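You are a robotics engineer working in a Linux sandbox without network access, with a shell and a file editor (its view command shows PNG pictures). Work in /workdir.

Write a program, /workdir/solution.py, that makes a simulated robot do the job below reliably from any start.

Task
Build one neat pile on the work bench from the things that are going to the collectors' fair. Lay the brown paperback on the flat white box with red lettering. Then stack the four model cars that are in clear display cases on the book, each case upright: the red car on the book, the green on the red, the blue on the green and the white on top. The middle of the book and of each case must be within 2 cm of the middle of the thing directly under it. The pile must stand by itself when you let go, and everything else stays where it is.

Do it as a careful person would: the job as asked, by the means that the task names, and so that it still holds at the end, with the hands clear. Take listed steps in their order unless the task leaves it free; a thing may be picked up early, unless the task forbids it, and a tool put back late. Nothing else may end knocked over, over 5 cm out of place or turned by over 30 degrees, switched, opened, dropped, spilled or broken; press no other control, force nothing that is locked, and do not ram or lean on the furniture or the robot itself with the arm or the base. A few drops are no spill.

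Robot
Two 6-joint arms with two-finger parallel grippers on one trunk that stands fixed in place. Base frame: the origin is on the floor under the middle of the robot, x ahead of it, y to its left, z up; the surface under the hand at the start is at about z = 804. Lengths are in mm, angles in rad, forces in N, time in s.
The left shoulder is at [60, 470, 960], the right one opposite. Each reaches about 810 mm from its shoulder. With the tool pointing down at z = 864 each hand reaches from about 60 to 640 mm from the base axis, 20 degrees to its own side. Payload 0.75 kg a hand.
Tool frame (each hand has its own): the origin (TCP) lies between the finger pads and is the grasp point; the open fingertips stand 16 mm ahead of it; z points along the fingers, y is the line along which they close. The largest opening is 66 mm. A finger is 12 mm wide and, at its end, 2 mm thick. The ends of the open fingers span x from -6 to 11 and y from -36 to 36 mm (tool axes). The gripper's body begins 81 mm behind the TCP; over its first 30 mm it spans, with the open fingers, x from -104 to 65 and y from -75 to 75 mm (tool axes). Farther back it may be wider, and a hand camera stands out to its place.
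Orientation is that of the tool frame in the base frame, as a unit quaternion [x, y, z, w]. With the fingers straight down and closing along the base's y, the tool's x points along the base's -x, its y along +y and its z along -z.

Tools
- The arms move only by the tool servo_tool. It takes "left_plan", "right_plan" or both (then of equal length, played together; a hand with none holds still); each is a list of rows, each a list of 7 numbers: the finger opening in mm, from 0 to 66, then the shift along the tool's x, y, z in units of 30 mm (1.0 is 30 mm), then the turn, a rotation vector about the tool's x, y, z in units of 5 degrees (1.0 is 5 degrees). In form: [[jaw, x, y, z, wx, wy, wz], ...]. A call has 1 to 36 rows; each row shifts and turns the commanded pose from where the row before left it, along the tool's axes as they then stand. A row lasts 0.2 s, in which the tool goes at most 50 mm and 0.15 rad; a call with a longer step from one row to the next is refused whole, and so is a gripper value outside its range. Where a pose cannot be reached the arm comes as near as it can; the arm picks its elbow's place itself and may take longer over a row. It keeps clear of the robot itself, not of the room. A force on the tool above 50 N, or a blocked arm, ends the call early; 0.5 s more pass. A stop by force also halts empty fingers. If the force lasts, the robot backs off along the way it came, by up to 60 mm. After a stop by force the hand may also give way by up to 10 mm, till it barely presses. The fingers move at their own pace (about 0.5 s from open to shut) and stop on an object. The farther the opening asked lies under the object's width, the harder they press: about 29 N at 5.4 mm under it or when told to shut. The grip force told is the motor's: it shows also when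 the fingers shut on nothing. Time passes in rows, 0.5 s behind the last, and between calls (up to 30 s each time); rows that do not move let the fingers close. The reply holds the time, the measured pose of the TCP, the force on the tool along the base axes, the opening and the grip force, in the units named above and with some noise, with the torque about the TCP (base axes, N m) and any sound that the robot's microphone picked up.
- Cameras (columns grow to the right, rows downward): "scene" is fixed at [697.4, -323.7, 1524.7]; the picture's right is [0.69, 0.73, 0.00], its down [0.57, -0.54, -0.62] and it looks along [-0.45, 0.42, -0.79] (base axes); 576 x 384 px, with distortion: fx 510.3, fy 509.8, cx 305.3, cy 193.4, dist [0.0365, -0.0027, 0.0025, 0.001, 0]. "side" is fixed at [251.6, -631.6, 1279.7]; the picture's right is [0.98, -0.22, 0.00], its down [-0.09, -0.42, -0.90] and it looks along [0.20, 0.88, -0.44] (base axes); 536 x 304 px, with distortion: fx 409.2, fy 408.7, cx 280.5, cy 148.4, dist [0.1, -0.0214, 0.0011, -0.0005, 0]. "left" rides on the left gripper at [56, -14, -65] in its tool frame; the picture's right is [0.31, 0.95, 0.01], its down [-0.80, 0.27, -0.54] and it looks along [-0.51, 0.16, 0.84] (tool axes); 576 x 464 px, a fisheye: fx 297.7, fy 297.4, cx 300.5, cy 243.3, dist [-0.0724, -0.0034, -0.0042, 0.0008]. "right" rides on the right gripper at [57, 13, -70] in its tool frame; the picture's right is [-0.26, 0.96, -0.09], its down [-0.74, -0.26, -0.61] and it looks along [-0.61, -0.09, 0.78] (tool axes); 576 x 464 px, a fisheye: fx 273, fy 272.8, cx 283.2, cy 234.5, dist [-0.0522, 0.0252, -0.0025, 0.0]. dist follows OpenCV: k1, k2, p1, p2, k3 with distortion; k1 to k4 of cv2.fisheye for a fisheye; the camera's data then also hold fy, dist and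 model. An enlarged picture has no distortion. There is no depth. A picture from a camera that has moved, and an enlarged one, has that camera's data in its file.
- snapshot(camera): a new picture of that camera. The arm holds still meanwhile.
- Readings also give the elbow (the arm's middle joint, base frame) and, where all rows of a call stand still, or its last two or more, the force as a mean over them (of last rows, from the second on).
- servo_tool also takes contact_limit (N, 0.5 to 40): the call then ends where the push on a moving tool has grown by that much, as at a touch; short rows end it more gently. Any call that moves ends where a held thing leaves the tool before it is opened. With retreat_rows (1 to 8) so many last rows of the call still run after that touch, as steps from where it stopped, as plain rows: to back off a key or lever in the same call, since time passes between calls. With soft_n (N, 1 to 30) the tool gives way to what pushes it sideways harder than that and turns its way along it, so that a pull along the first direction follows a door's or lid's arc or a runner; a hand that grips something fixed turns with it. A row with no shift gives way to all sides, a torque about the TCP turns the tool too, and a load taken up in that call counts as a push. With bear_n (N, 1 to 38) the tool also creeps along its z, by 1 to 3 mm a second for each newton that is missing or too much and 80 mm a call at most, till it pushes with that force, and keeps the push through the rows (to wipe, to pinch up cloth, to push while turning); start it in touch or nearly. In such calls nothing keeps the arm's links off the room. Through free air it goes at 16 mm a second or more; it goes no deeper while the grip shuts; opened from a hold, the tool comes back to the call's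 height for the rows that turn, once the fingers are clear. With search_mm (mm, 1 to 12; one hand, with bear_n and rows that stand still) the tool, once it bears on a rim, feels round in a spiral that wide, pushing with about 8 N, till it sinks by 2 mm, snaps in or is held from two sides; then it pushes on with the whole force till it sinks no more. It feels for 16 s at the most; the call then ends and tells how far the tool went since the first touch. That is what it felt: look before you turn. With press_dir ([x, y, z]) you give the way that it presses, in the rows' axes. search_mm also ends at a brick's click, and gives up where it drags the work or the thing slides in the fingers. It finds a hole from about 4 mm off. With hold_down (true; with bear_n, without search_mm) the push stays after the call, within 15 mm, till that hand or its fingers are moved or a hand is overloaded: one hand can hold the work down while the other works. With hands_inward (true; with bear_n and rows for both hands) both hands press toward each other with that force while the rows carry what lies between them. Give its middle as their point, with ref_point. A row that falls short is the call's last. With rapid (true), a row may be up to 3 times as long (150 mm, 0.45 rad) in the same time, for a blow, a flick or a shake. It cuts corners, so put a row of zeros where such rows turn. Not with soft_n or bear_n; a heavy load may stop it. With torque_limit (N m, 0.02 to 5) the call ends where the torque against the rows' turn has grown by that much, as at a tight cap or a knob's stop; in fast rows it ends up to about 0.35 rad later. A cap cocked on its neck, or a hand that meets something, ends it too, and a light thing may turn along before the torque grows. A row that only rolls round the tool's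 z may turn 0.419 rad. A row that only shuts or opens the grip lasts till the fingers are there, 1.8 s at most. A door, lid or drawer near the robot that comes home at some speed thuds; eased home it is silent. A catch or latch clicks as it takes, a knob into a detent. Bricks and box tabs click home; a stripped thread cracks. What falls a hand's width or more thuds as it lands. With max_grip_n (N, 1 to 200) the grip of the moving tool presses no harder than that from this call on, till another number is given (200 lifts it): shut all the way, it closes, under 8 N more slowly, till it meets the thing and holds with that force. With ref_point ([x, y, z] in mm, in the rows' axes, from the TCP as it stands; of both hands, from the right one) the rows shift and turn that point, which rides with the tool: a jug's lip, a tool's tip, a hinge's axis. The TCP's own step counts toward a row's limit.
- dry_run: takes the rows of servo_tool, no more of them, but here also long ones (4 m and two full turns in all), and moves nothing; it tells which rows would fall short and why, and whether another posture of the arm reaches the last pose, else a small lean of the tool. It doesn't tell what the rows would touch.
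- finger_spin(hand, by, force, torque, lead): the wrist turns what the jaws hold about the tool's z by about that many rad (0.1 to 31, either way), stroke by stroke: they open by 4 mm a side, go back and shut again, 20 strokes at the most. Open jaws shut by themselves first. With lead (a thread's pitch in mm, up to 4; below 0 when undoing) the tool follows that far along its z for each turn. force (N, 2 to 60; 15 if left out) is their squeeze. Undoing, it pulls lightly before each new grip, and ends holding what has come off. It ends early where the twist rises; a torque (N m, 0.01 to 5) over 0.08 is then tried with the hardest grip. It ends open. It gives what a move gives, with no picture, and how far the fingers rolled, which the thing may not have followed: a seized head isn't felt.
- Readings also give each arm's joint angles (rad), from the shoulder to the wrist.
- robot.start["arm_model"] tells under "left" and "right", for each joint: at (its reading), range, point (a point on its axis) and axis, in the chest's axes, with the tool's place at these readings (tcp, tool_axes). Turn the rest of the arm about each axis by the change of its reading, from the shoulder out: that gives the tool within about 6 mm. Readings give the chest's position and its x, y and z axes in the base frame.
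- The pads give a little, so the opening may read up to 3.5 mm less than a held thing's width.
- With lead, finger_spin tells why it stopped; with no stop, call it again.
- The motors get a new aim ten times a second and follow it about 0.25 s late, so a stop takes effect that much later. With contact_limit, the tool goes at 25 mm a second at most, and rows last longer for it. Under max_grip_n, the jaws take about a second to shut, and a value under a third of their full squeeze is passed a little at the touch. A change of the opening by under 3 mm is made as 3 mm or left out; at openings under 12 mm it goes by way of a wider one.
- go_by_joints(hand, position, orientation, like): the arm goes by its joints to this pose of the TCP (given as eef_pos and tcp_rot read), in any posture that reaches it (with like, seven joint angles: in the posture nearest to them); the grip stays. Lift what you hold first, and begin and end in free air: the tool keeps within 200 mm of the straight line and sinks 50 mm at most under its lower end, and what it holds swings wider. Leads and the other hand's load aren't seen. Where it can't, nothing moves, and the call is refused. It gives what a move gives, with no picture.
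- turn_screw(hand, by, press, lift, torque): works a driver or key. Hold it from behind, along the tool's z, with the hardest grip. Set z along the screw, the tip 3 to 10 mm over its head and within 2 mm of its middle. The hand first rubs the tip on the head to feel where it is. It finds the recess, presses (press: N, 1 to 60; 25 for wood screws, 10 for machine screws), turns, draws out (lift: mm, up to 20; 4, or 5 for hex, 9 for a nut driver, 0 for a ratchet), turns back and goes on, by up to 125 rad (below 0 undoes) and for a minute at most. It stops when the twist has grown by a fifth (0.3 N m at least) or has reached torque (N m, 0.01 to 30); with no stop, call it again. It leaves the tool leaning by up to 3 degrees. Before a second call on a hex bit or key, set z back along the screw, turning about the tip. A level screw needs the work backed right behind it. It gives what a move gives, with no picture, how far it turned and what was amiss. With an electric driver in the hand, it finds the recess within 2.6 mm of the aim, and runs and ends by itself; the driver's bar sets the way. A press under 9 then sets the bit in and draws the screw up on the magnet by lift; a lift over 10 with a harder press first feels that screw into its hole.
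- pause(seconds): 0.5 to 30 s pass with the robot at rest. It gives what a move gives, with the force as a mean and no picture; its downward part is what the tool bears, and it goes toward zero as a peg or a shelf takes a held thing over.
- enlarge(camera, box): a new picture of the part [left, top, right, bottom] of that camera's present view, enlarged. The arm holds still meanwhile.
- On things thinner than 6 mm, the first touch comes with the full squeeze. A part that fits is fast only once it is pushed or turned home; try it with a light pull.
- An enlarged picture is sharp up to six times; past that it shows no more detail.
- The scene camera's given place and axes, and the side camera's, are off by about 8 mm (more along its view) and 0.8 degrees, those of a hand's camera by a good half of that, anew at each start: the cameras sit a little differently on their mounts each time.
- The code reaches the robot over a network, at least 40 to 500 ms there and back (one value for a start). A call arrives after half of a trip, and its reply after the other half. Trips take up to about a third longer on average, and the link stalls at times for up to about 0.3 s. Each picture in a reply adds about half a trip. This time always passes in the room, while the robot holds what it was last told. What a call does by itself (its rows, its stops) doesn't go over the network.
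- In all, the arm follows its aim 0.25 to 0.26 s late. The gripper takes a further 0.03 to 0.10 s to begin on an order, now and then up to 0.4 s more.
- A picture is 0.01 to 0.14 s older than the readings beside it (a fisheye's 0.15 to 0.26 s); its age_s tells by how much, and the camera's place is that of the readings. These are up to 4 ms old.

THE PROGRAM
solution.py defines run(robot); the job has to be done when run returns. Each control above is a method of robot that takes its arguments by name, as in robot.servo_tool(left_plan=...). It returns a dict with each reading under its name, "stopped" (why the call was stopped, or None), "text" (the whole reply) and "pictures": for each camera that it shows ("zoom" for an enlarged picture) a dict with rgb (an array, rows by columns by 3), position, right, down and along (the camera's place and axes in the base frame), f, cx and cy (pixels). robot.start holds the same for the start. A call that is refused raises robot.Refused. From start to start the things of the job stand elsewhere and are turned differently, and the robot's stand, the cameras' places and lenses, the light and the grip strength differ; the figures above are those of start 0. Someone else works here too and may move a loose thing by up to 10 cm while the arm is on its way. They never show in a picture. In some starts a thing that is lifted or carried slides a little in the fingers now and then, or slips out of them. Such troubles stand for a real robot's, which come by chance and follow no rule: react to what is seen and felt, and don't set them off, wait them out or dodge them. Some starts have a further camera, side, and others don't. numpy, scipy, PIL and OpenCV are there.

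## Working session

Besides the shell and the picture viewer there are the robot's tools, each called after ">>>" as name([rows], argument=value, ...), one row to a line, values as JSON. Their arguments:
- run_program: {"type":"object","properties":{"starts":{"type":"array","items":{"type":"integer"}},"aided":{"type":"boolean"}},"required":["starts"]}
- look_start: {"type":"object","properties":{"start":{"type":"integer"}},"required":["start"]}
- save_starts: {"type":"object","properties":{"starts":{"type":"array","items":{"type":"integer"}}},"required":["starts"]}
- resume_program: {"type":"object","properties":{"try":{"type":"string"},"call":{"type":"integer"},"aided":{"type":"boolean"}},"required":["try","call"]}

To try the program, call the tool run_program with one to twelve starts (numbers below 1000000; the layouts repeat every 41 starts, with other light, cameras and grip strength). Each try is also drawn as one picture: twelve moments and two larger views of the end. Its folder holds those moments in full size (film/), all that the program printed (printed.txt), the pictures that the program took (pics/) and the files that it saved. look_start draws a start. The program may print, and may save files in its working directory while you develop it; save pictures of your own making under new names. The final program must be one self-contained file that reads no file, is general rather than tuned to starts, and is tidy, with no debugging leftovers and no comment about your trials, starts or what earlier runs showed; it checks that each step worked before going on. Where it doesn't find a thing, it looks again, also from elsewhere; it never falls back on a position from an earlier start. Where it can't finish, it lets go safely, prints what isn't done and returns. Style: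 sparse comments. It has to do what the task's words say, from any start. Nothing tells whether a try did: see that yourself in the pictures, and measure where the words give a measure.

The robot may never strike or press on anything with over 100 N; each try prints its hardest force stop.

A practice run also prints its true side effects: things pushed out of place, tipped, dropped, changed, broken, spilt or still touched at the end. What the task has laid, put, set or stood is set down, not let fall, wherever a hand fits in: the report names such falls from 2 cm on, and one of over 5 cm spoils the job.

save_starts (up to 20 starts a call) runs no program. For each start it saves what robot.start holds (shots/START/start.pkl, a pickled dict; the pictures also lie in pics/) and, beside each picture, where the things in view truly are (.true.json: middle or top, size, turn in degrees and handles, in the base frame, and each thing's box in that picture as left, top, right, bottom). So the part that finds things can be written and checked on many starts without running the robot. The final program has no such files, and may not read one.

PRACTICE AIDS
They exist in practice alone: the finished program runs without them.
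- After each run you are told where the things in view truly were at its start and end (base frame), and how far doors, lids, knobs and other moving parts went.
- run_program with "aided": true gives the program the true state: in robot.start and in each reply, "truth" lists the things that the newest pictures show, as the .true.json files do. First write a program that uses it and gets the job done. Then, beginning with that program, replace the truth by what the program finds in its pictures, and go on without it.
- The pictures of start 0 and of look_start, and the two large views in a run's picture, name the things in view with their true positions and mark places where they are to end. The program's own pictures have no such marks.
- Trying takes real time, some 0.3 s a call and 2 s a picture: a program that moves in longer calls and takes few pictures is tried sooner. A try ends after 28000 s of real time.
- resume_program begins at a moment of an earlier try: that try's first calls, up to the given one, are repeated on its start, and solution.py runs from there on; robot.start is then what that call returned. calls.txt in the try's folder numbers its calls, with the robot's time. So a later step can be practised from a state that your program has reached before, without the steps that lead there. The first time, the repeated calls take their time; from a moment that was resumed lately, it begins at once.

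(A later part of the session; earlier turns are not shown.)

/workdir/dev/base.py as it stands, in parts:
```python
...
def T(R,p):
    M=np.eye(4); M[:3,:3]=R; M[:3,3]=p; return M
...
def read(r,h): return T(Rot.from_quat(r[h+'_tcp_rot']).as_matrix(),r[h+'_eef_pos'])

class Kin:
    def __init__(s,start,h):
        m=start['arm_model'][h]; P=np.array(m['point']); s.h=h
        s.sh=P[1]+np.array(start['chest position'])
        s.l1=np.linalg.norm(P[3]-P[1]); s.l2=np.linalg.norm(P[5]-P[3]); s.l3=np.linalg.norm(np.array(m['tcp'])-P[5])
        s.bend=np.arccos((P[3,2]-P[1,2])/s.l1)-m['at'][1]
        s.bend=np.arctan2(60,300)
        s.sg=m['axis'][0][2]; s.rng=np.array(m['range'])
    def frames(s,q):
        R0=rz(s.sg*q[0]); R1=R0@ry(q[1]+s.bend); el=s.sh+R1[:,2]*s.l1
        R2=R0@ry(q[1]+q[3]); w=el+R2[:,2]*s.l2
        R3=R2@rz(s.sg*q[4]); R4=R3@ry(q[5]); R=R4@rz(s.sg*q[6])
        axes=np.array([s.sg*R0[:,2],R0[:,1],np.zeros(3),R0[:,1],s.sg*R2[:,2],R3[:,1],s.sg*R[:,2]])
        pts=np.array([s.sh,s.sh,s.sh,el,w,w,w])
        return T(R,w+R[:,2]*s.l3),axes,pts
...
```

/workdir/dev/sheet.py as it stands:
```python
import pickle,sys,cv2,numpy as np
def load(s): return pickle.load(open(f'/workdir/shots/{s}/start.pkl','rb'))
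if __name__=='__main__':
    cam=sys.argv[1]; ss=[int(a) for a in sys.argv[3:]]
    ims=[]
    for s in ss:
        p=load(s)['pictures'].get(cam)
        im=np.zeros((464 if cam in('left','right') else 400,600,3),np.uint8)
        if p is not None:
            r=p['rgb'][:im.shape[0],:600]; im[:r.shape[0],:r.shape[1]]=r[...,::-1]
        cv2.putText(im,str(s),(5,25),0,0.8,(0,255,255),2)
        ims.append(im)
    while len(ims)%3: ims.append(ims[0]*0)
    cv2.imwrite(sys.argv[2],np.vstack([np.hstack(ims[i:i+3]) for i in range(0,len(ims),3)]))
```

View /workdir/view/a.png

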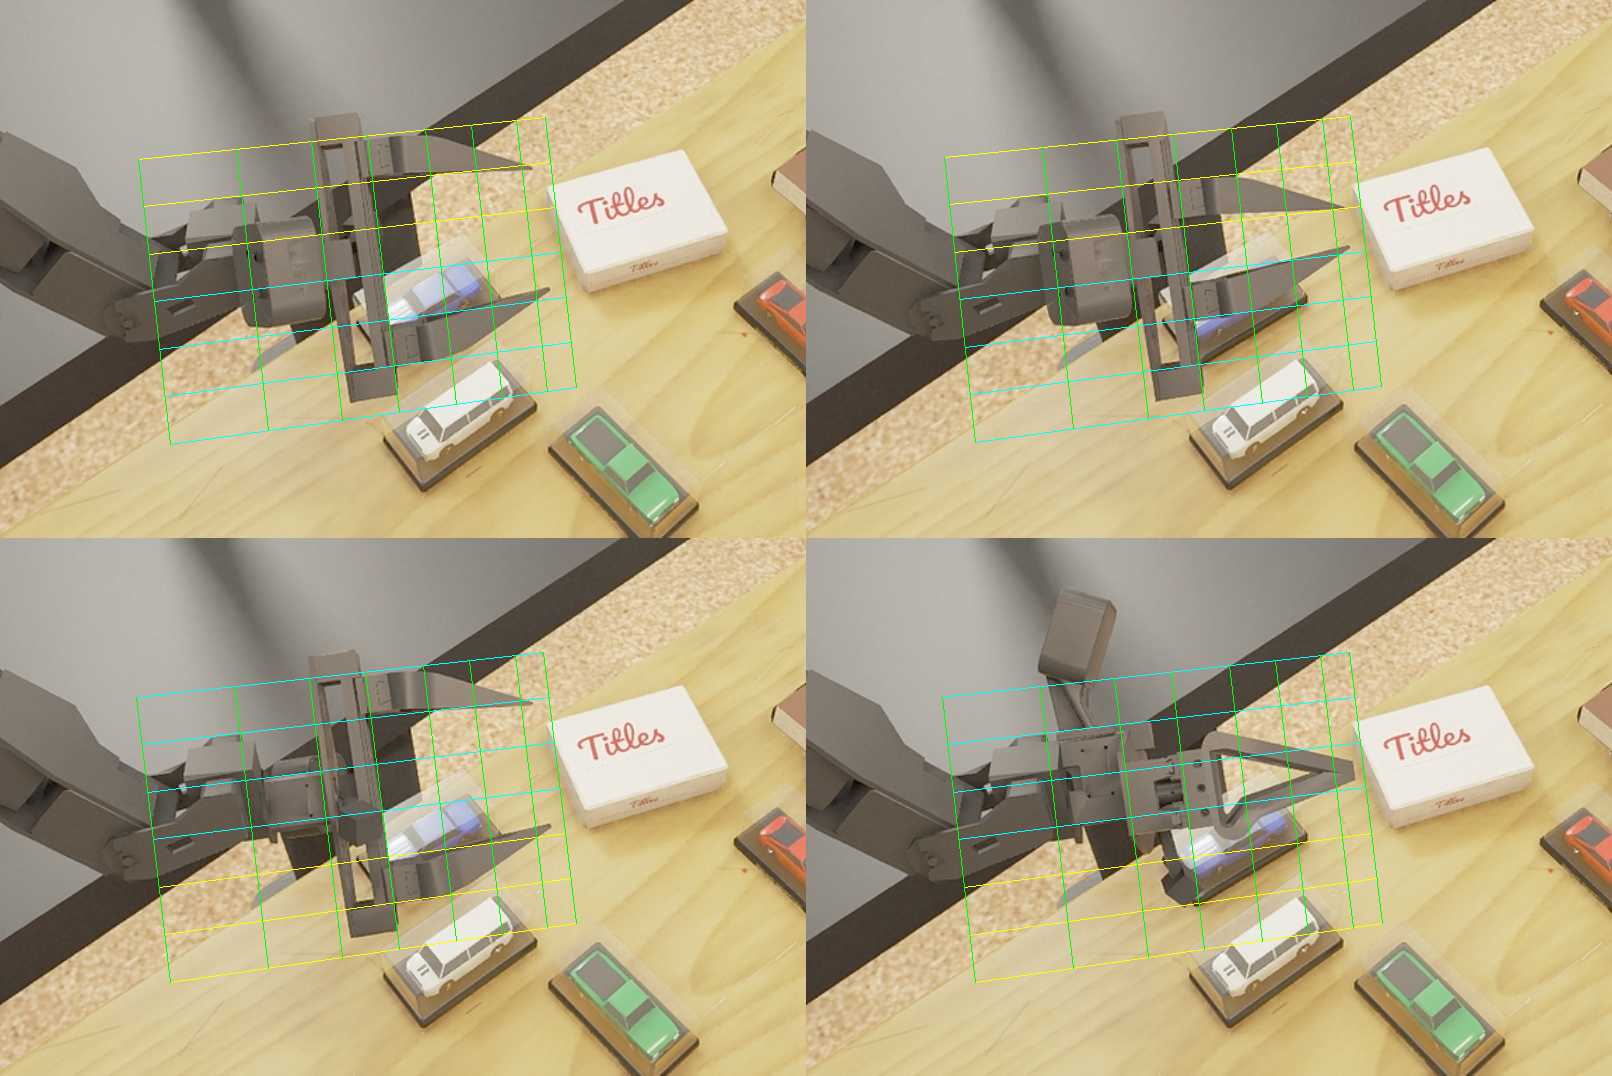

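View /workdir/view/b.png

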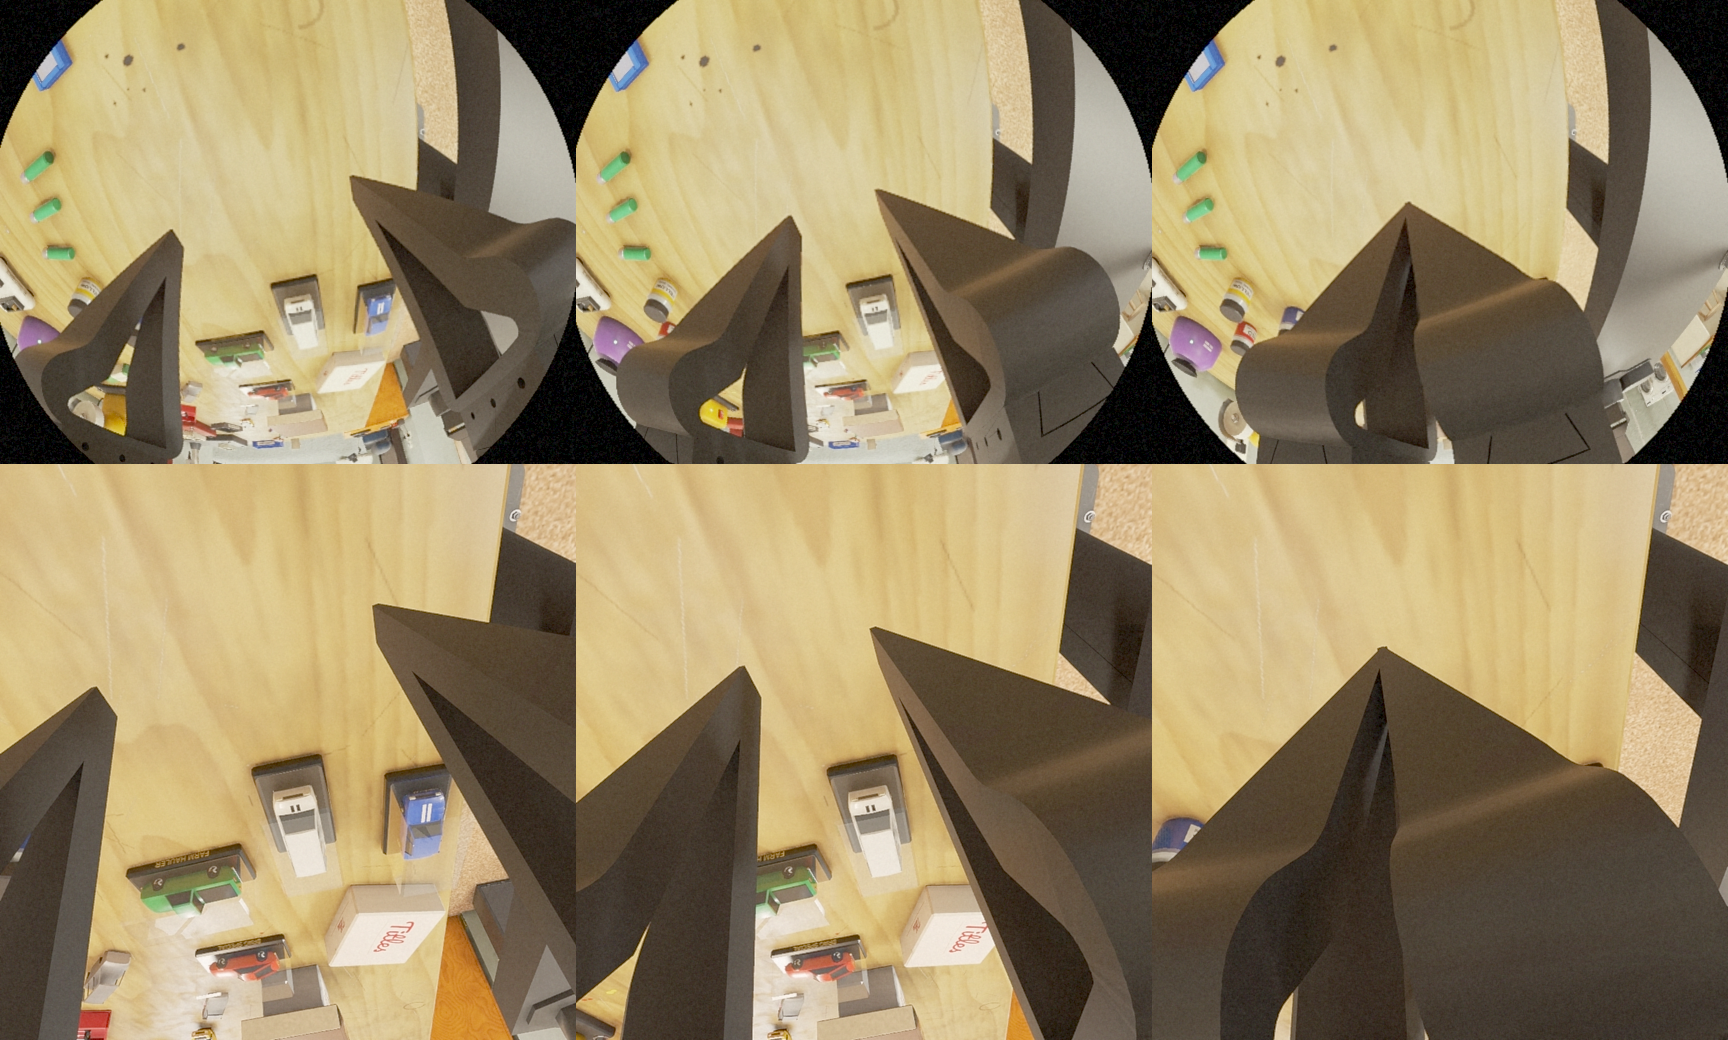

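```bash
cd /workdir; mkdir -p src; cat > src/a_geom.py <<'E'
"""Stacks the paperback and the four cased model cars on the flat white box."""
import itertools

import cv2
import numpy as np
from scipy import ndimage
from scipy.spatial.transform import Rotation

HANDS = ("left", "right")
CARS = ("red", "green", "blue", "white")
UP = np.array([0.0, 0.0, 1.0])
DEG = np.pi / 180


class GiveUp(Exception):
    """The job cannot be carried further."""


class Retry(Exception):
    """A step did not work; the hands are free and the bench has to be looked at again."""


# ---------------------------------------------------------------- geometry

def rx(a):
    c, s = np.cos(a), np.sin(a)
    return np.array([[1.0, 0, 0], [0, c, -s], [0, s, c]])


def ry(a):
    c, s = np.cos(a), np.sin(a)
    return np.array([[c, 0, s], [0, 1.0, 0], [-s, 0, c]])


def rz(a):
    c, s = np.cos(a), np.sin(a)
    return np.array([[c, -s, 0], [s, c, 0], [0, 0, 1.0]])


def exp_rot(w):
    return cv2.Rodrigues(np.asarray(w, float))[0]


def log_rot(rot):
    return Rotation.from_matrix(rot).as_rotvec()


def frame(rot=None, pos=(0, 0, 0)):
    pose = np.eye(4)
    if rot is not None:
        pose[:3, :3] = rot
    pose[:3, 3] = pos
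    return pose


def inverse(pose):
    return frame(pose[:3, :3].T, -pose[:3, :3].T @ pose[:3, 3])


def apply(pose, points):
    return np.asarray(points, float) @ pose[:3, :3].T + pose[:3, 3]


def shifted(pose, shift):
    return frame(pose[:3, :3], pose[:3, 3] + shift)


def nudged(pose, delta):
    """Shifts by delta[:3] and turns about its own origin by delta[3:6], both in outer axes."""
    return frame(exp_rot(delta[3:6]) @ pose[:3, :3], pose[:3, 3] + delta[:3])


def difference(a, b):
    return np.r_[b[:3, 3] - a[:3, 3], log_rot(b[:3, :3] @ a[:3, :3].T)]


def turned_about(pose, point, turn):
    rot = exp_rot(turn)
    return frame(rot @ pose[:3, :3], point + rot @ (pose[:3, 3] - point))


def unit(v):
    return v / np.maximum(np.linalg.norm(v, axis=-1, keepdims=True), 1e-9)


def yaw_of(pose):
    return np.arctan2(pose[1, 0], pose[0, 0])


def wrap(angle, period=2 * np.pi):
    return (angle + period / 2) % period - period / 2


def tool_rot(heading, lean=0.0, roll=0.0):
    """Fingers down, leaning toward the heading, rolled about their own axis."""
    return rz(heading) @ ry(np.pi - lean) @ rz(roll)


def least_squares(residuals, x, scale, rounds=6):
    """Gauss-Newton; residuals(x) gives (rows weighted robustly, plain rows). Returns x and its covariance."""
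    x, scale = np.array(x, float), np.asarray(scale, float)
    for _ in range(rounds):
        robust, plain = residuals(x)
        now = np.r_[robust, plain]
        jac = np.array([np.concatenate(residuals(x + 1e-3 * s)) - now for s in np.diag(scale)]).T * 1e3
        weight = np.r_[1 / (1 + (robust / 2) ** 2), np.ones(len(plain))]
        cov = np.linalg.inv(jac.T @ (jac * weight[:, None]) + 1e-6 * np.eye(len(x)))
        step = cov @ jac.T @ (now * weight)
        x -= step * scale
        if np.abs(step).max() < 2e-3:
            break
    return x, cov * np.outer(scale, scale)


E
cat > src/b_view.py <<'E'
# ---------------------------------------------------------------- pictures

class View:
    """A picture with its lens and the best known pose of its camera."""

    def __init__(self, picture, camera):
        self.camera = camera
        self.rgb = cv2.GaussianBlur(picture["rgb"].astype(np.float32), (0, 0), 0.6)
        self.focal = np.array([picture["f"], picture.get("fy", picture["f"])])
        self.centre = np.array([picture["cx"], picture["cy"]])
        self.model = picture.get("model")
        self.dist = np.array(picture["dist"], float) if self.model else np.zeros(5)
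        u, _, v = np.linalg.svd(np.array([picture["right"], picture["down"], picture["along"]]).T)
        self.given = frame(u @ v, picture["position"])
        self.pose = self.given
        self.clear = np.ones(self.rgb.shape[:2], np.uint8)
        if self.model == "fisheye":
            lit = (cv2.GaussianBlur(self.rgb.max(2), (0, 0), 2) > 45).astype(np.uint8)
            hull = cv2.convexHull(cv2.findNonZero(lit))
            self.clear = cv2.fillConvexPoly(np.zeros_like(lit), hull, 1)
        self.clear = cv2.erode(self.clear, np.ones((7, 7), np.uint8), borderValue=0)
        self.wood = None

    @property
    def eye(self):
        return self.pose[:3, 3]

    def project(self, points, pose=None):
        pose = self.pose if pose is None else pose
        local = (np.asarray(points, float) - pose[:3, 3]) @ pose[:3, :3]
        x, y, z, k = local[..., 0], local[..., 1], local[..., 2], self.dist
        if self.model == "fisheye":
            r = np.maximum(np.hypot(x, y), 1e-9)
            t = np.arctan2(r, z)
            s = np.minimum(t, 1.4) ** 2
            gain = t * (1 + s * (k[0] + s * (k[1] + s * (k[2] + s * k[3])))) / r
            u, v = x * gain, y * gain
        else:
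            x, y = x / np.maximum(z, 1e-3), y / np.maximum(z, 1e-3)
            s = np.minimum(x * x + y * y, 1.2)
            gain = 1 + s * (k[0] + s * (k[1] + s * k[4]))
            u = x * gain + 2 * k[2] * x * y + k[3] * (s + 2 * x * x)
            v = y * gain + 2 * k[3] * x * y + k[2] * (s + 2 * y * y)
        return np.clip(np.stack([u, v], -1) * self.focal + self.centre, -1e4, 1e4)

    def rays(self, pixels):
        """Unit rays in the camera's axes."""
        flat, k = (np.asarray(pixels, float).reshape(-1, 2) - self.centre) / self.focal, self.dist
        if self.model == "fisheye":
            r = np.linalg.norm(flat, axis=1)
            t = r
            for _ in range(12):
                s = np.minimum(t, 1.4) ** 2
                t = r / (1 + s * (k[0] + s * (k[1] + s * (k[2] + s * k[3]))))
            return np.c_[unit(flat) * np.sin(t)[:, None], np.cos(t)]
        flat = cv2.undistortPoints(flat[:, None], np.eye(3), k)[:, 0]
        return unit(np.c_[flat, np.ones(len(flat))])

    def sample(self, pixels, image=None):
        image = self.rgb if image is None else image
        flat = pixels.reshape(-1, 2).astype(np.float32)
        count = len(flat)
        flat = np.r_[flat, np.zeros((1024 - count % 1024, 2), np.float32)].reshape(-1, 1024, 2)
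        mode = cv2.INTER_NEAREST if image.dtype == np.uint8 else cv2.INTER_LINEAR
        values = cv2.remap(image, flat, None, mode).reshape((-1,) + image.shape[2:])
        return values[:count].reshape(pixels.shape[:-1] + image.shape[2:])

    def sees(self, pixels):
        return self.sample(pixels, self.clear) > 0

    def blank(self, points, grow=7):
        """Marks the hull of the points as hiding what lies behind it."""
        hull = cv2.convexHull(np.round(self.project(points)).astype(np.int32))
        cv2.fillConvexPoly(self.clear, hull, 0)
        cv2.polylines(self.clear, [hull], True, 0, 2 * grow)

    def learn_wood(self, level):
        """Finds the bench's colour in this picture and the pixels that have it."""
        spots = self.project(bench_grid(level, 10)[11:].reshape(-1, 3))
        seen = tint(self.sample(spots[self.sees(spots)]))
        seen = seen[(seen[:, 2] > 0.2) & (seen[:, 0] > 3.6) & (np.abs(seen[:, 1] - 0.18) < 0.22)]
        self.tone = np.median(seen, 0) if len(seen) > 20 else np.array([5.0, 0.18, 0.5])
        self.tint = tint(cv2.GaussianBlur(self.rgb, (0, 0), 0.8)) - self.tone.astype(np.float32)
        light, red, yellow = self.tint.transpose(2, 0, 1)
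        shade = np.minimum(light, 0)
        self.wood = ((np.abs(red + 0.1 * shade) < 0.11 - 0.05 * shade) & (light > -1.1)
                     & (yellow > -0.5 * self.tone[2] - 0.15 * shade) & (yellow < 0.5) & (self.clear > 0)).astype(np.uint8)


def tint(rgb):
    """Log brightness, red over green and green over blue."""
    log = np.log(rgb + 10)
    return np.stack([log.mean(-1), log[..., 0] - log[..., 1], log[..., 1] - log[..., 2]], -1)


def on_level(pose, rays, level):
    way = rays @ pose[:3, :3].T
    return pose[:3, 3] + way * ((level - pose[2, 3]) / np.minimum(way[:, 2], -0.02))[:, None]


BENCH_CORNER = np.array([200.0, -500.0])
BENCH_SPAN = (560, 1040)


def bench_grid(level, step=1):
    x, y = np.meshgrid(*(c + np.arange(0, s, step) for c, s in zip(BENCH_CORNER, BENCH_SPAN)), indexing="ij")
    return np.stack([x, y, np.full(x.shape, level)], -1)


# ---------------------------------------------------------------- the bench's grain as a map

def grain(view, level):
    """The wood grain seen from straight above at 1 mm a pixel, and how much each pixel counts."""
    points = bench_grid(level, 4)
    pixels = view.project(points)
    size = np.linalg.svd(np.stack(np.gradient(pixels, 4, axis=(0, 1)), -1), compute_uv=False)[..., 1]
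    spread = np.array([[0.25, 0, 0], [0, 0.25, 0]])

    def full(image):
        return cv2.warpAffine(image.astype(np.float32), spread, BENCH_SPAN[::-1], borderMode=cv2.BORDER_REPLICATE,
                              flags=cv2.INTER_LINEAR | cv2.WARP_INVERSE_MAP)

    def blur(image, sigma):
        return cv2.GaussianBlur(image, (0, 0), sigma)

    pixels, size = full(pixels), full(size)
    wood = view.sample(pixels, view.wood & view.clear) * (size > 0.3)
    wood = cv2.erode(wood.astype(np.uint8), np.ones((7, 7), np.uint8)).astype(np.float32)
    light = view.sample(pixels, np.log(view.rgb[..., 1] + view.rgb[..., 2] + 20)) * wood
    fine = (blur(light, 1.2) / (blur(wood, 1.2) + 1e-3) - blur(light, 5) / (blur(wood, 5) + 1e-3)) * wood
    power = np.sqrt(blur(fine * fine, 10) / (blur(wood, 10) + 1e-3) + 0.004 ** 2)
    return np.clip(fine / power, -2.5, 2.5), wood * np.minimum(size, 1.5) ** 2


class GrainMap:
    PATCH = 40

    def __init__(self, level):
        self.level = level
        self.total = np.zeros(BENCH_SPAN, np.float32)
        self.weight = np.zeros(BENCH_SPAN, np.float32)

    def add(self, view):
        image, weight = grain(view, self.level)
        self.total += image * weight
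        self.weight += weight

    def matches(self, view, reach):
        """Patch centres, the view's rays to them, and each patch's likeness to the map at every shift."""
        image, weight = grain(view, self.level)
        known = cv2.copyMakeBorder(self.total / (self.weight + 0.01), *[reach] * 4, cv2.BORDER_CONSTANT)
        n, spots, scores = self.PATCH, [], []
        for i, j in itertools.product(*(range(0, s - n + 1, n * 3 // 4) for s in BENCH_SPAN)):
            if np.mean((weight[i:i + n, j:j + n] > 0) & (self.weight[i:i + n, j:j + n] > 0)) > 0.35:
                window = known[i:i + n + 2 * reach, j:j + n + 2 * reach]
                scores.append(cv2.matchTemplate(window, image[i:i + n, j:j + n], cv2.TM_CCORR) / n ** 2)
                spots.append([*(BENCH_CORNER + [i, j] + (n - 1) / 2), self.level])
        spots = np.array(spots).reshape(-1, 3)
        return spots, unit((spots - view.eye) @ view.pose[:3, :3]), np.array(scores)

    def coarse_pose(self, view, spread):
        """Searches round the view's pose, spread (mm, rad) wide, for the one that suits the map best."""
        reach = int(min(48, 6 + 2.5 * spread[0] + 800 * spread[1]))
        spots, rays, scores = self.matches(view, reach)
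        if len(spots) < 6:
            return view.pose
        sigma = np.repeat(spread, 3)
        moves = np.array([on_level(nudged(view.pose, d * 0.01), rays, self.level) - spots
                          for d in np.diag(sigma)])[..., :2] * 100
        rng = np.random.default_rng(0)
        tries = rng.normal(size=(6000, 6))
        index = np.arange(len(spots))
        for width, smooth in ((0.35, 3.0), (0.2, 2.0), (0.12, 1.2), (0.06, 0.6), (0.03, 0.3), (0.0, 0.3)):
            soft = ndimage.gaussian_filter(ndimage.maximum_filter(scores, (1, int(smooth) + 1, int(smooth) + 1)),
                                           (0, smooth / 2, smooth / 2))
            cell = np.clip(np.round(np.tensordot(tries, moves, 1) + reach).astype(int), 0, 2 * reach)
            merit = soft[index, cell[..., 0], cell[..., 1]].sum(1) - 0.05 * (tries ** 2).sum(1)
            best = tries[np.argsort(-merit)[:100]]
            mixed = best[rng.integers(100, size=(3, 3000))]
            tries = np.r_[best, mixed[0] + 0.5 * (mixed[1] - mixed[2]) * rng.random((3000, 1))
                          + width * rng.normal(size=(3000, 6)) * rng.random((3000, 1))]
        return nudged(view.pose, best[0] * sigma)

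    def ties(self, view):
        """Rays of the view, the map's points that they meet, and a weight matrix for each pair."""
        reach = 5
        spots, rays, scores = self.matches(view, reach)
        found = []
        for spot, ray, score in zip(spots, rays, scores):
            away = np.hypot(*np.mgrid[1 - reach:reach, 1 - reach:reach])
            i, j = np.unravel_index(np.argmax(score[1:-1, 1:-1] - 0.004 * away ** 2), away.shape)
            near = score[i:i + 3, j:j + 3].astype(float)
            twist = (near[2, 2] + near[0, 0] - near[0, 2] - near[2, 0]) / 4
            bend = -np.array([[near[0, 1] - 2 * near[1, 1] + near[2, 1], twist],
                              [twist, near[1, 0] - 2 * near[1, 1] + near[1, 2]]])
            values, axes = np.linalg.eigh(bend)
            if near[1, 1] > 0.15 and values[1] > 0.015:
                values = np.maximum(values, 0.002)
                slope = np.array([near[2, 1] - near[0, 1], near[1, 2] - near[1, 0]]) / 2
                shift = np.array([i, j]) + 1 - reach + axes @ np.clip(axes.T @ slope / values, -1.5, 1.5)
                found.append((ray, spot + [*shift, 0], np.sqrt(np.maximum(values - 0.004, 0) * 40)[:, None] * axes.T))
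        return tuple(np.array(column) for column in zip(*found)) if len(found) >= 5 else None

    def locate(self, view, spread):
        """Corrects the view's pose by the grain; returns its ties, or None and leaves the pose."""
        guess, sigma = view.pose, np.repeat(spread, 3)
        view.pose = self.coarse_pose(view, spread)
        for _ in range(2):
            ties = self.ties(view)
            if ties is None:
                break

            def residuals(delta):
                return tie_errors(nudged(guess, delta), ties, self.level), delta / sigma

            delta, _ = least_squares(residuals, difference(guess, view.pose), sigma)
            view.pose = nudged(guess, delta)
        if ties is not None:
            good = np.linalg.norm(tie_errors(view.pose, ties, self.level).reshape(-1, 2), axis=1) < 2
            if good.sum() >= 8 and good.mean() > 0.6:
                return tuple(column[good] for column in ties)
        view.pose = guess
        return None


def tie_errors(pose, ties, level, spots=None):
    rays, mapped, weights = ties
    miss = on_level(pose, rays, level) - (mapped if spots is None else spots)
    return np.einsum("nij,nj->ni", weights, miss[:, :2]).ravel()


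E
cat > build.sh <<'E'
#!/bin/bash
cd /workdir; cat src/*.py > dev/sol.py
E
chmod +x build.sh; ./build.sh
cat > dev/t_reg.py <<'E'
import sys,pickle,time; sys.path.insert(0,'/workdir/dev')
from sol import *
np.set_printoptions(precision=1,suppress=True,linewidth=200)
s=int(sys.argv[1]); z=float(sys.argv[2])
log=pickle.load(open(f'/workdir/runs/005_start{s}/log.pkl','rb'))
gm=GrainMap(z)
sv=[View(log['scene']['pictures']['scene'],'scene')]+[View(t['pictures']['zoom'],'scene') for t in log['tiles']]
for v in sv: v.learn_wood(z); gm.add(v)
cv2.imwrite('/workdir/view/a.png',np.clip(128+50*gm.total/(gm.weight+.01),0,255))
out=[]
for h,M,r,p in log['views']:
    t0=time.time(); v=View(p['pictures'][h],h); v.learn_wood(z)
    ties=gm.locate(v,(12,3*DEG)); d=difference(v.given,v.pose)
    print(h,M[:3,3],None if ties is None else (len(ties[0]),round(tie_errors(v.pose,ties,z).std(),2)),d[:3],d[3:]/DEG,round(time.time()-t0,1))
    out.append((h,r,v.given,v.pose,ties))
pickle.dump((sv[0].given,out),open(f'/workdir/dev/reg{s}.pkl','wb'))
E
python3 dev/t_reg.py 0 804
```

```text
left [ 334.6  262.5 1000.9] (52, np.float64(0.54)) [-13.4   8.    8. ] [-3.  -0.9  2.4] 0.4
left [398.2 126.9 968.2] (77, np.float64(0.5)) [-14.8   5.8  15.9] [-3.1  0.8  1.5] 0.4
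left [379.1 208.1 999.9] (79, np.float64(0.61)) [-5.8 -1.7 19.6] [-2.3  0.3  2.7] 0.4
left [396.7   9.2 995.2] (125, np.float64(0.65)) [-7.  -0.5 19.6] [-2.6  0.7  0.7] 0.4
left [ 416.4  273.5 1075.6] (127, np.float64(0.58)) [-3.2 -4.4 19.6] [-2.4 -0.1  1.7] 0.5
left [ 366.5   -5.4 1076.5] (122, np.float64(0.59)) [-7.2  5.9 17.3] [-3.1  1.   0.9] 0.5
left [ 449.6  204.1 1035.5] (130, np.float64(0.58)) [-3.5 -5.5 19.5] [-2.5  0.2  1.4] 0.5
left [426.9  96.2 972.2] (100, np.float64(0.6)) [-3.6 -5.  17. ] [-2.7  0.5  1.3] 0.5
left [ 442.3   28.4 1061.6] (102, np.float64(0.57)) [-8.4  8.7 15.3] [-3.2  0.8  1.4] 0.4
left [346.  212.8 987. ] (48, np.float64(0.53)) [-9.7  6.4 13.8] [-2.3 -0.3  3. ] 0.4
left [ 506.7  238.  1019.3] (80, np.float64(0.5)) [-16.4  -7.8  13. ] [-2.7  0.4  1.3] 0.4
left [ 455.   184.8 1061.1] (165, np.float64(0.62)) [-3.5 -2.5 19.3] [-2.5  0.2  0.8] 0.6
left [ 453.4  213.7 1075.8] (157, np.float64(0.56)) [-6.3 -3.6 19.7] [-2.4  0.1  1.1] 0.5
left [ 514.7   83.7 1032.8] (95, np.float64(0.5)) [-10.7  -0.9  17.7] [-2.9  0.6  0.4] 0.4
left [ 520.6  221.1 1054.3] (52, np.float64(0.39)) [-18.6   1.4   3.5] [-1.9  1.2  2.9] 0.3
left [ 358.9  201.3 1020.6] (44, np.float64(0.36)) [-13.4  15.9  10.4] [-3.3  1.   0.9] 0.3
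left [ 498.1   -4.1 1028.8] (67, np.float64(0.49)) [-1.3 17.7  9.3] [-1.4  1.9  2.4] 0.3
left [ 465.9    0.7 1029.8] (73, np.float64(0.39)) [-13.7  12.7   7.2] [-2.   1.9  2.4] 0.3
left [ 401.1  -24.  1041.7] (55, np.float64(0.42)) [-20.5  -5.7   4.1] [-2.1  1.7 -0.3] 0.3
left [ 474.1  162.3 1031.6] (75, np.float64(0.58)) [-14.5   8.2   7. ] [-2.6  0.6  2.3] 0.3
right [ 494.5  -56.2 1027.5] (100, np.float64(0.49)) [-9.1  4.7 -3. ] [ 0.3 -1.3 -0.9] 0.4
right [358.4 -27.3 973.4] (51, np.float64(0.58)) [-9.1  4.9 -3.7] [ 1.2 -0.2  2.2] 0.3
right [ 467.5   16.3 1008.3] (69, np.float64(0.44)) [-5.1  6.3 -2.8] [ 1.2 -1.4  1. ] 0.3
right [ 409.4 -139.4 1061.6] (79, np.float64(0.54)) [-5.6  3.2 -2.3] [ 1.5 -1.5  0.5] 0.4
right [407.6 -65.  977.6] (80, np.float64(0.52)) [-9.4  5.1 -5. ] [ 0.8 -1.4 -0.3] 0.4
right [ 375.4  -46.4 1031.3] (121, np.float64(0.54)) [-6.4  4.4 -5.2] [ 1.6 -1.4  0.3] 0.4
right [ 489.9 -198.2 1033.7] (69, np.float64(0.5)) [-10.4   3.4   0.2] [-1.1 -1.3 -1.2] 0.3
right [ 420.1   33.8 1021.2] (89, np.float64(0.47)) [-10.4   6.3  -1.1] [ 0.5 -1.  -1.1] 0.4
right [ 421.5 -206.9  998.9] (70, np.float64(0.59)) [-7.   3.2 -5.9] [ 0.8 -2.  -0.1] 0.3
right [ 335.8 -268.1 1011.2] (61, np.float64(0.48)) [-10.3   3.5  -2.1] [-0.2 -1.8 -0.9] 0.3
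right [ 329.9 -189.4  986.6] (60, np.float64(0.52)) [-10.2   5.9  -2.6] [ 1.5 -0.8  1.8] 0.3
right [ 425.2  -45.  1010.5] (89, np.float64(0.52)) [-7.2  5.6 -1.3] [ 1.  -1.4 -0.2] 0.4
right [ 537.2 -197.8 1006.4] (83, np.float64(0.48)) [-11.    3.5  -5. ] [-0.3 -1.7 -0.5] 0.4
right [ 391.6 -111.3  966.9] (66, np.float64(0.56)) [-9.2  4.7 -6. ] [ 0.9 -1.8 -0. ] 0.4
right [ 368.5 -194.4 1015.9] (49, np.float64(0.62)) [-5.2  0.8 -1.2] [ 1.6 -2.   0.7] 0.3
right [ 304.   -43.2 1079.9] (65, np.float64(0.48)) [-8.9  3.5 -4.4] [ 1.6 -1.   2.1] 0.3
right [ 445.4 -214.1 1037.5] (47, np.float64(0.56)) [-7.   6.7  1.6] [ 0.7 -1.6  0.9] 0.3
right [ 306.4  -91.9 1007.8] (65, np.float64(0.53)) [-9.9  5.8 -2.9] [ 1.7 -0.8  1.6] 0.3
right [ 353.4 -131.1 1009.6] (91, np.float64(0.53)) [-8.6  5.8 -6.3] [ 1.2 -1.4 -0.2] 0.4
right [ 506.7 -189.  1034.2] (76, np.float64(0.58)) [-8.5  4.2 -1.9] [-0.4 -1.6 -1. ] 0.3[ WARN:0@0.890] global loadsave.cpp:1063 imwrite_ Unsupported depth image for selected encoder is fallbacked to CV_8U.
```

```bash
cd /workdir; python3 dev/t_reg.py 23 799 2>/dev/null | grep -c None; python3 dev/t_reg.py 33 804 2>/dev/null| grep -c None
cat > dev/t_model.py <<'E'
import sys,pickle,time; sys.path.insert(0,'/workdir/dev')
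from sol import *
from base import Kin,read
from scipy.optimize import least_squares as lsq
np.set_printoptions(precision=1,suppress=True,linewidth=200)
def grav(k,q):
    M,a,p=k.frames(q); el,w=p[3],p[4]
    ms=[(0.8,k.sh+(el-k.sh)*0.7),(0.75,el+(w-el)*0.55),(0.4,apply(M,[0,0,-165])),(0.6,apply(M,[-25,0,-100]))]
    first=[0,0,0,1,2,2,3]
    return np.array([sum(np.cross(c-p[j],[0,0,-9.81*m])@a[j] for m,c in ms[first[j]:]) for j in range(7)])/1000
for s,z in((0,804),(23,799),(33,804)):
    st=pickle.load(open(f'/workdir/runs/005_start{s}/log.pkl','rb'))['start']
    S,out=pickle.load(open(f'/workdir/dev/reg{s}.pkl','rb'))
    out=[o for o in out if o[4] is not None]
    K={h:Kin(st,h) for h in HANDS}
    D=[]
    for h,r,given,pose,ties in out:
        M=read(r,h); q=np.array(r[h+'_joint angles']); J=K[h].jac(q)
        tau=J.T@np.r_[np.array(r[h+'_wrist_force'])/1000,r[h+'_wrist_torque']]
        mount=inverse(M)@given
        D.append((h,M,mount,J,grav(K[h],q),tau,pose,ties,unit((ties[1]-S[:3,3])@S[:3,:3])))
    for name,use in(('offs',[1,0,0,0,0]),('offs+grav',[1,1,0,0,0]),('offs+sign',[1,0,1,0,0]),('offs+grav+sign',[1,1,1,0,0]),('+fric',[1,1,1,1,0]),('+base',[1,1,1,1,1])):
        def model(x,d):
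            h,M,mount,J,g,tau,*_=d; p=x[6+40*(h=='right'):][:40]
            dq=use[0]*p[0:7]*2*DEG+use[1]*p[7:14]*g*DEG*[1,.3,1,.5,2,2,4]+use[2]*p[14:21]*np.tanh(g/0.03)*DEG+use[3]*p[21:28]*tau*DEG*[.3,.3,1,.5,2,2,4]
            Mt=nudged(M,J@dq); Mt=shifted(turned_about(Mt,K[h].sh,use[4]*p[31:34]*DEG),use[4]*p[28:31]*5)
            return Mt@nudged(mount,p[34:40]*[4,4,4,.5*DEG,.5*DEG,.5*DEG])
        def res(x):
            Sx=nudged(S,x[:6]*[8,8,8,DEG,DEG,DEG])
            return np.concatenate([tie_errors(model(x,d),d[7],z,on_level(Sx,d[8],z))*0.5 for d in D]+[x])
        x=lsq(res,np.zeros(86),loss='soft_l1').x
        Sx=nudged(S,x[:6]*[8,8,8,DEG,DEG,DEG]); E=[]
        for d in D:
            P=model(x,d); sp=on_level(Sx,d[8],z); sg=np.repeat([5,2*DEG],3)
            dl,_=least_squares(lambda e:(tie_errors(nudged(P,e),d[7],z,sp),e/sg),np.zeros(6),sg); E.append(dl/[1,1,1,DEG,DEG,DEG])
        print(s,name,'resid',np.std(E,0).round(2).tolist())
        if name in('offs+grav+sign','+fric'):
            print('  scene',x[:6]*[8,8,8,1,1,1])
            for p in(x[6:46],x[46:]): print('  off',p[:7]*2,'grav',p[7:14]*[1,.3,1,.5,2,2,4],'sign',p[14:21],'fric',p[21:28]*[.3,.3,1,.5,2,2,4],'mount',p[34:]*[4,4,4,.5,.5,.5])
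E
time python3 dev/t_model.py
```

```text
0
0
0 offs resid [0.97, 1.14, 1.42, 0.16, 0.23, 0.12]
0 offs+grav resid [0.94, 1.2, 1.35, 0.16, 0.22, 0.12]
0 offs+sign resid [0.95, 1.17, 1.46, 0.16, 0.23, 0.12]
0 offs+grav+sign resid [0.93, 1.18, 1.41, 0.16, 0.23, 0.11]
  scene [ 3.   5.4 -1.2  0.3 -0.8  0.4]
  off [-1.  -0.2  0.   0.1  2.1 -1.2  0.5] grav [ 0.   0.   0.  -0.   0.  -0.  -4.6] sign [-0.  -0.  -0.   0.   0.  -0.1  0.5] fric [ 0. -0. -0.  0. -0.  0. -0.] mount [  0.1   2.7 -16.7  -0.2  -0.1  -0.4]
  off [ 0.4  0.4  0.  -0.5 -0.6 -2.3  0. ] grav [-0.  -0.  -0.   0.1 -0.1 -0.3 -0. ] sign [-0.   0.1  0.  -0.1 -0.  -0.1 -0.1] fric [-0. -0.  0.  0. -0.  0. -0.] mount [-4.4  1.6  5.  -0.4  0.2 -0.1]
0 +fric resid [0.87, 1.1, 1.35, 0.16, 0.21, 0.11]
  scene [ 3.1  5.  -0.7  0.4 -0.8  0.4]
  off [-1.  -0.2  0.   0.   2.1 -1.1  0.8] grav [ 0.   0.   0.   0.   0.  -0.1 -3.3] sign [ 0.  -0.  -0.   0.   0.  -0.1  0.4] fric [-0.   0.  -0.  -0.   0.   0.  -0.3] mount [ -0.1   3.  -16.6  -0.3  -0.1  -0.1]
  off [ 0.4  0.3  0.   0.  -0.6 -2.3 -0. ] grav [-0.   0.  -0.  -0.  -0.1 -0.   0. ] sign [-0.   0.1 -0.   0.   0.  -0.1  0.1] fric [ 0.  -0.  -0.   0.   0.  -0.  -0.4] mount [-4.4  1.5  5.  -0.4  0.2 -0. ]
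0 +base resid [0.61, 1.1, 1.2, 0.15, 0.17, 0.11]
23 offs resid [0.8, 0.88, 0.9, 0.12, 0.16, 0.11]
23 offs+grav resid [0.77, 0.93, 0.89, 0.12, 0.16, 0.11]
23 offs+sign resid [0.77, 0.87, 0.89, 0.12, 0.16, 0.1]
23 offs+grav+sign resid [0.74, 0.89, 0.9, 0.13, 0.16, 0.1]
  scene [  4.9 -11.7   1.6  -0.4   0.2   0.4]
  off [ 0.4 -0.  -0.  -0.  -1.2 -1.7 -3.1] grav [-0.   0.   0.  -0.1  0.   0.  -3.8] sign [ 0.  -0.  -0.  -0.  -0.  -0.1  0.5] fric [-0. -0.  0. -0. -0.  0.  0.] mount [ 0.3  0.6 -7.6  0.3  0.1 -0.5]
  off [-1.1  0.1  0.  -0.3  2.7 -1.4  5.3] grav [ 0.  -0.   0.   0.1 -0.3 -0.3 -0. ] sign [-0.   0.  -0.  -0.1  0.   0.  -0.1] fric [-0.  0.  0. -0.  0. -0. -0.] mount [-7.6 -2.6  4.5 -0.5 -0.4  0. ]
23 +fric resid [0.71, 0.85, 0.83, 0.12, 0.15, 0.1]
  scene [  4.2 -11.8   1.9  -0.4   0.2   0.4]
  off [ 0.4  0.1  0.  -0.1 -1.2 -1.5 -2.7] grav [-0.   0.   0.  -0.  -0.1 -0.  -3.8] sign [ 0.   0.   0.  -0.   0.  -0.1  0.5] fric [-0.  -0.  -0.   0.   0.  -0.   0.2] mount [ 0.3  1.1 -7.7  0.2  0.1 -0.1]
  off [-1.1  0.   0.   0.   2.7 -1.4  5. ] grav [-0.  -0.  -0.   0.  -0.3 -0.2 -0.1] sign [ 0.   0.  -0.   0.   0.  -0.  -0.1] fric [-0.   0.   0.   0.   0.   0.  -0.6] mount [-7.6 -2.4  4.8 -0.4 -0.4  0.4]
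23 +base resid [0.66, 0.87, 0.75, 0.12, 0.13, 0.1]
33 offs resid [0.61, 0.98, 0.67, 0.12, 0.15, 0.09]
33 offs+grav resid [0.6, 0.96, 0.65, 0.12, 0.15, 0.09]
33 offs+sign resid [0.61, 0.99, 0.66, 0.12, 0.16, 0.09]
33 offs+grav+sign resid [0.57, 0.93, 0.66, 0.11, 0.15, 0.09]
  scene [ 2.2  1.1  6.4 -0.1 -0.2 -0.1]
  off [ 0.6  0.1 -0.  -0.2 -1.7  1.3 -0.5] grav [ 0.   0.  -0.   0.1  0.1  0.1 -2.4] sign [ 0.   0.  -0.  -0.1  0.  -0.   0.3] fric [-0. -0. -0.  0. -0.  0. -0.] mount [-0.4  1.8  2.7 -0.1 -0.6 -0.4]
  off [-1.3 -0.2  0.   0.6  3.6  1.1 -2.2] grav [-0.   0.   0.  -0.1 -0.1  0.  -0.2] sign [ 0.  -0.1 -0.   0.1  0.  -0.  -0.5] fric [ 0. -0. -0. -0.  0. -0.  0.] mount [-3.   3.1  2.8 -0.1 -0.3 -0.1]
33 +fric resid [0.57, 0.94, 0.65, 0.11, 0.15, 0.09]
  scene [ 1.7  1.1  6.5 -0.1 -0.2 -0.1]
  off [ 0.6  0.1 -0.  -0.2 -1.7  1.3 -0.4] grav [-0.   0.   0.   0.1  0.1  0.1 -2.5] sign [-0.   0.  -0.  -0.   0.  -0.1  0.3] fric [-0.  -0.  -0.  -0.  -0.   0.  -0.1] mount [-0.3  1.9  2.7 -0.1 -0.6 -0.3]
  off [-1.3 -0.2 -0.   0.4  3.6  1.2 -2.2] grav [-0.   0.  -0.   0.   0.  -0.  -0.2] sign [ 0.  -0.1  0.   0.1  0.  -0.  -0.4] fric [ 0.   0.   0.  -0.  -0.   0.  -0.5] mount [-3.1  3.1  3.1 -0.1 -0.3 -0.1]
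33 +base resid [0.52, 0.89, 0.64, 0.1, 0.14, 0.09]
real	1m34.177s
user	2m23.660s
sys	0m0.528s
```

```bash
cd /workdir; cat > src/c_edges.py <<'E'
# ---------------------------------------------------------------- edges

class Outline:
    """Points on a model's edges in its own axes, each with the edge's direction and a point just inside."""

    def __init__(self, edges, spacing, margin=2.0):
        parts = []
        for number, (a, b, inside) in enumerate(edges):
            length = np.linalg.norm(b - a)
            along = np.linspace(margin, length - margin, max(2, int(length / spacing)))[:, None]
            points = a + unit(b - a) * along
            parts.append((points, points + unit(b - a), points + unit(inside), np.full(len(points), number)))
        self.points, self.ahead, self.inside, self.edge = (np.concatenate(p) for p in zip(*parts))

    def keep(self, mask):
        self.points, self.ahead, self.inside, self.edge = (p[mask] for p in (self.points, self.ahead, self.inside, self.edge))
        return self

    def in_picture(self, view, pose):
        """The points' pixels and the outward normals there."""
        pixels, ahead, inside = (view.project(apply(pose, p)) for p in (self.points, self.ahead, self.inside))
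        normals = unit(ahead - pixels)[:, ::-1] * [1, -1]
        return pixels, normals * np.where(np.sum(normals * (inside - pixels), 1) > 0, -1, 1)[:, None]


def edge_profiles(view, pixels, normals, reach, dark):
    """How strong an edge lies at each step along the normals; with dark, only edges that are dark inside."""
    steps = np.arange(-reach - 1, reach + 2)[:, None]
    spots = pixels[:, None] + steps * normals[:, None]
    along = (normals[:, ::-1] * [1, -1])[:, None]
    left, middle, right = (view.sample(spots + k * along) for k in (-1.5, 0, 1.5))
    mean = (left + middle + right) / 3
    across, lengthwise = mean[:, 2:] - mean[:, :-2], (right - left)[:, 1:-1] / 1.5
    if dark:
        strength = across.mean(-1) - 0.7 * np.abs(lengthwise.mean(-1))
    else:
        strength = (np.linalg.norm(across, axis=-1) - 0.7 * np.linalg.norm(lengthwise, axis=-1)) / 1.7
    brightest = ndimage.maximum_filter1d(mean.mean(-1), 7, axis=1)[:, 1:-1]
    return np.maximum(strength, 0) / (brightest + 25) * view.sees(spots)[:, 1:-1]


def nearest_edges(view, pixels, normals, reach, dark):
    """The likeliest edge near each pixel: its offset along the normal and a weight, 0 where there is none."""
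    strength = edge_profiles(view, pixels, normals, reach + 1, dark)
    before, here, after = strength[:, :-2], strength[:, 1:-1], strength[:, 2:]
    peaks = np.where((here >= before) & (here >= after), here / (here + 0.12), 0)
    best = np.argmax(peaks * np.exp(-0.5 * (np.arange(-reach, reach + 1) / (0.8 * reach)) ** 2), 1)
    rows = np.arange(len(best))
    a, b, c, weight = (s[rows, best] for s in (before, here, after, peaks))
    return best - reach + (c - a) / np.maximum(2 * (2 * b - a - c), 1e-6), np.where(weight > 0.22, weight, 0)


def edge_merit(view, outline, poses, dark, blur):
    """For each pose, the summed evidence of edges under the outline."""
    pixels, normals = outline.in_picture(view, poses[0])
    spots = view.project(np.einsum("kij,nj->kni", poses[:, :3, :3], outline.points) + poses[:, None, :3, 3])
    ahead = view.project(np.einsum("kij,nj->kni", poses[:, :3, :3], outline.ahead) + poses[:, None, :3, 3])
    turned = unit(ahead - spots)[..., ::-1] * [1, -1]
    turned *= np.sign(np.sum(turned[0] * normals, 1))[:, None]
    soft = cv2.GaussianBlur(view.rgb, (0, 0), blur)
    outer, inner = view.sample(spots + 1.2 * blur * turned, soft), view.sample(spots - 1.2 * blur * turned, soft)
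    step = (outer - inner).mean(-1) if dark else np.linalg.norm(outer - inner, axis=-1) / 1.7
    step = np.maximum(step, 0) / (np.maximum(outer, inner).mean(-1) + 25)
    return (step / (step + 0.25) * view.sees(spots)).sum(1)


E
./build.sh
cat > dev/t_finger.py <<'E'
import sys,os,pickle,time; sys.path.insert(0,'/workdir/dev')
from sol import *
from base import read
from sheet import load
from scipy.optimize import least_squares as lsq
from scipy.sparse import lil_matrix
np.set_printoptions(precision=2,suppress=True,linewidth=200)
def outline(p,w=66):
    E=[]
    for s in(1,-1):
        P=lambda x,y,z:np.array([x,s*(w/2+y),z],float)
        A,A2,B=P(p[0],0,p[7]),P(p[0],p[2],p[7]),P(p[1],0,p[7])
        E+=[(A2,P(p[3],p[4],-30),np.array([-1,-s,0.])),(A,B,np.array([0,0,-1.])),(B,P(p[5],p[6],-40),np.array([1,s,0.]))]
    o=Outline([(a,a+unit(b-a)*L,i) for(a,b,i),L in zip(E,[45,11,55]*2)],1.5,1.0); return o
p=np.array([8.5,-3.5,1.5,20,22,-22,5.5,16.])
V=[]
for s in sorted(map(int,os.listdir('shots'))):
    d=load(s)
    for h in HANDS:
        v=View(d['pictures'][h],h); v.pose=v.given=inverse(read(d,h))@v.given; V.append(v)
log=pickle.load(open('runs/006_start0/log.pkl','rb'))
sg=np.array([4,4,4,.45*DEG,.45*DEG,.45*DEG])
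X=[]
for v in V:
    o=outline(p); o.keep(np.arange(len(o.edge))%3==0); c=np.zeros(3)
    for span,st,bl in((18,3,5),(4,1,2)):
        g=np.array(list(itertools.product(np.arange(-span,span+1,st),repeat=3)))+c
        poses=np.tile(np.eye(4),(len(g),1,1)); poses[:,:3,3]=-g
        c=g[np.argmax(edge_merit(v,o,poses,True,bl))]
    X.append(np.r_[c,0,0,0])
X=np.array(X)
for reach in(14,8,5,3,3):
    obs=[]
    for v,x in zip(V,X):
        v.pose=nudged(v.given,x); px,n=outline(p).in_picture(v,np.eye(4)); off,w=nearest_edges(v,px,n,reach,True); obs.append((px+n*off[:,None],n,w))
    N=len(obs[0][2])
    def res(z):
        o=outline(z[:8]); xs=z[8:].reshape(-1,6)
        return np.concatenate([np.r_[((v.project(o.points,nudged(v.given,x*sg))-u)*n).sum(1)*w,x] for v,x,(u,n,w) in zip(V,xs,obs)])
    S=lil_matrix((len(V)*(N+6),8+6*len(V)),dtype=int); S[:,:8]=1
    for i in range(len(V)): S[i*(N+6):(i+1)*(N+6),8+6*i:14+6*i]=1
    r=lsq(res,np.r_[p,(X/sg).ravel()],jac_sparsity=S,loss='soft_l1',max_nfev=25); p=r.x[:8]; X=r.x[8:].reshape(-1,6)*sg
    e=r.fun.reshape(len(V),-1)[:,:N]
    print(reach,p,np.sqrt((e**2).mean()),X[:,:3].mean(0),X[:,:3].std(0),X[:,3:].std(0)/DEG)
for i in(0,1,46,47,66,67): print((X[i,:3]@V[i].given[:3,:3]))
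print('cam-frame std',np.array([x[:3]@v.given[:3,:3] for x,v in zip(X,V)]).std(0),'found',np.sort([(o[2]>0).mean() for o in obs])[:10])
ims=[]
for i in(0,1,10,21,32,43):
    v=V[i]; im=cv2.resize(np.clip((v.rgb[130:400,100:480,::-1]/255)**.6*255,0,255).astype(np.uint8),None,fx=1.5,fy=1.5)
    for u in v.project(outline(p).points): cv2.circle(im,tuple(np.round((u-[100,130]+.5)*1.5-.5).astype(int)),1,(0,0,255),-1)
    ims.append(im)
cv2.imwrite('view/a.png',np.vstack([np.hstack(ims[:3]),np.hstack(ims[3:])]))
E
time python3 dev/t_finger.py
```

```text
Traceback (most recent call last):
  File "/workdir/dev/t_finger.py", line 42, in <module>
    r=lsq(res,np.r_[p,(X/sg).ravel()],jac_sparsity=S,loss='soft_l1',max_nfev=25); p=r.x[:8]; X=r.x[8:].reshape(-1,6)*sg
  File "/workdir/dev/t_finger.py", line 39, in res
    return np.concatenate([np.r_[((v.project(o.points,nudged(v.given,x*sg))-u)*n).sum(1)*w,x] for v,x,(u,n,w) in zip(V,xs,obs)])
                                   ~~~~~~~~~~~~~~~~~~~~~~~~~~~~~~~~~~~~~~~~^~
ValueError: operands could not be broadcast together with shapes (146,2) (144,2) 

real	0m11.135s
user	0m10.462s
sys	0m0.921s
```

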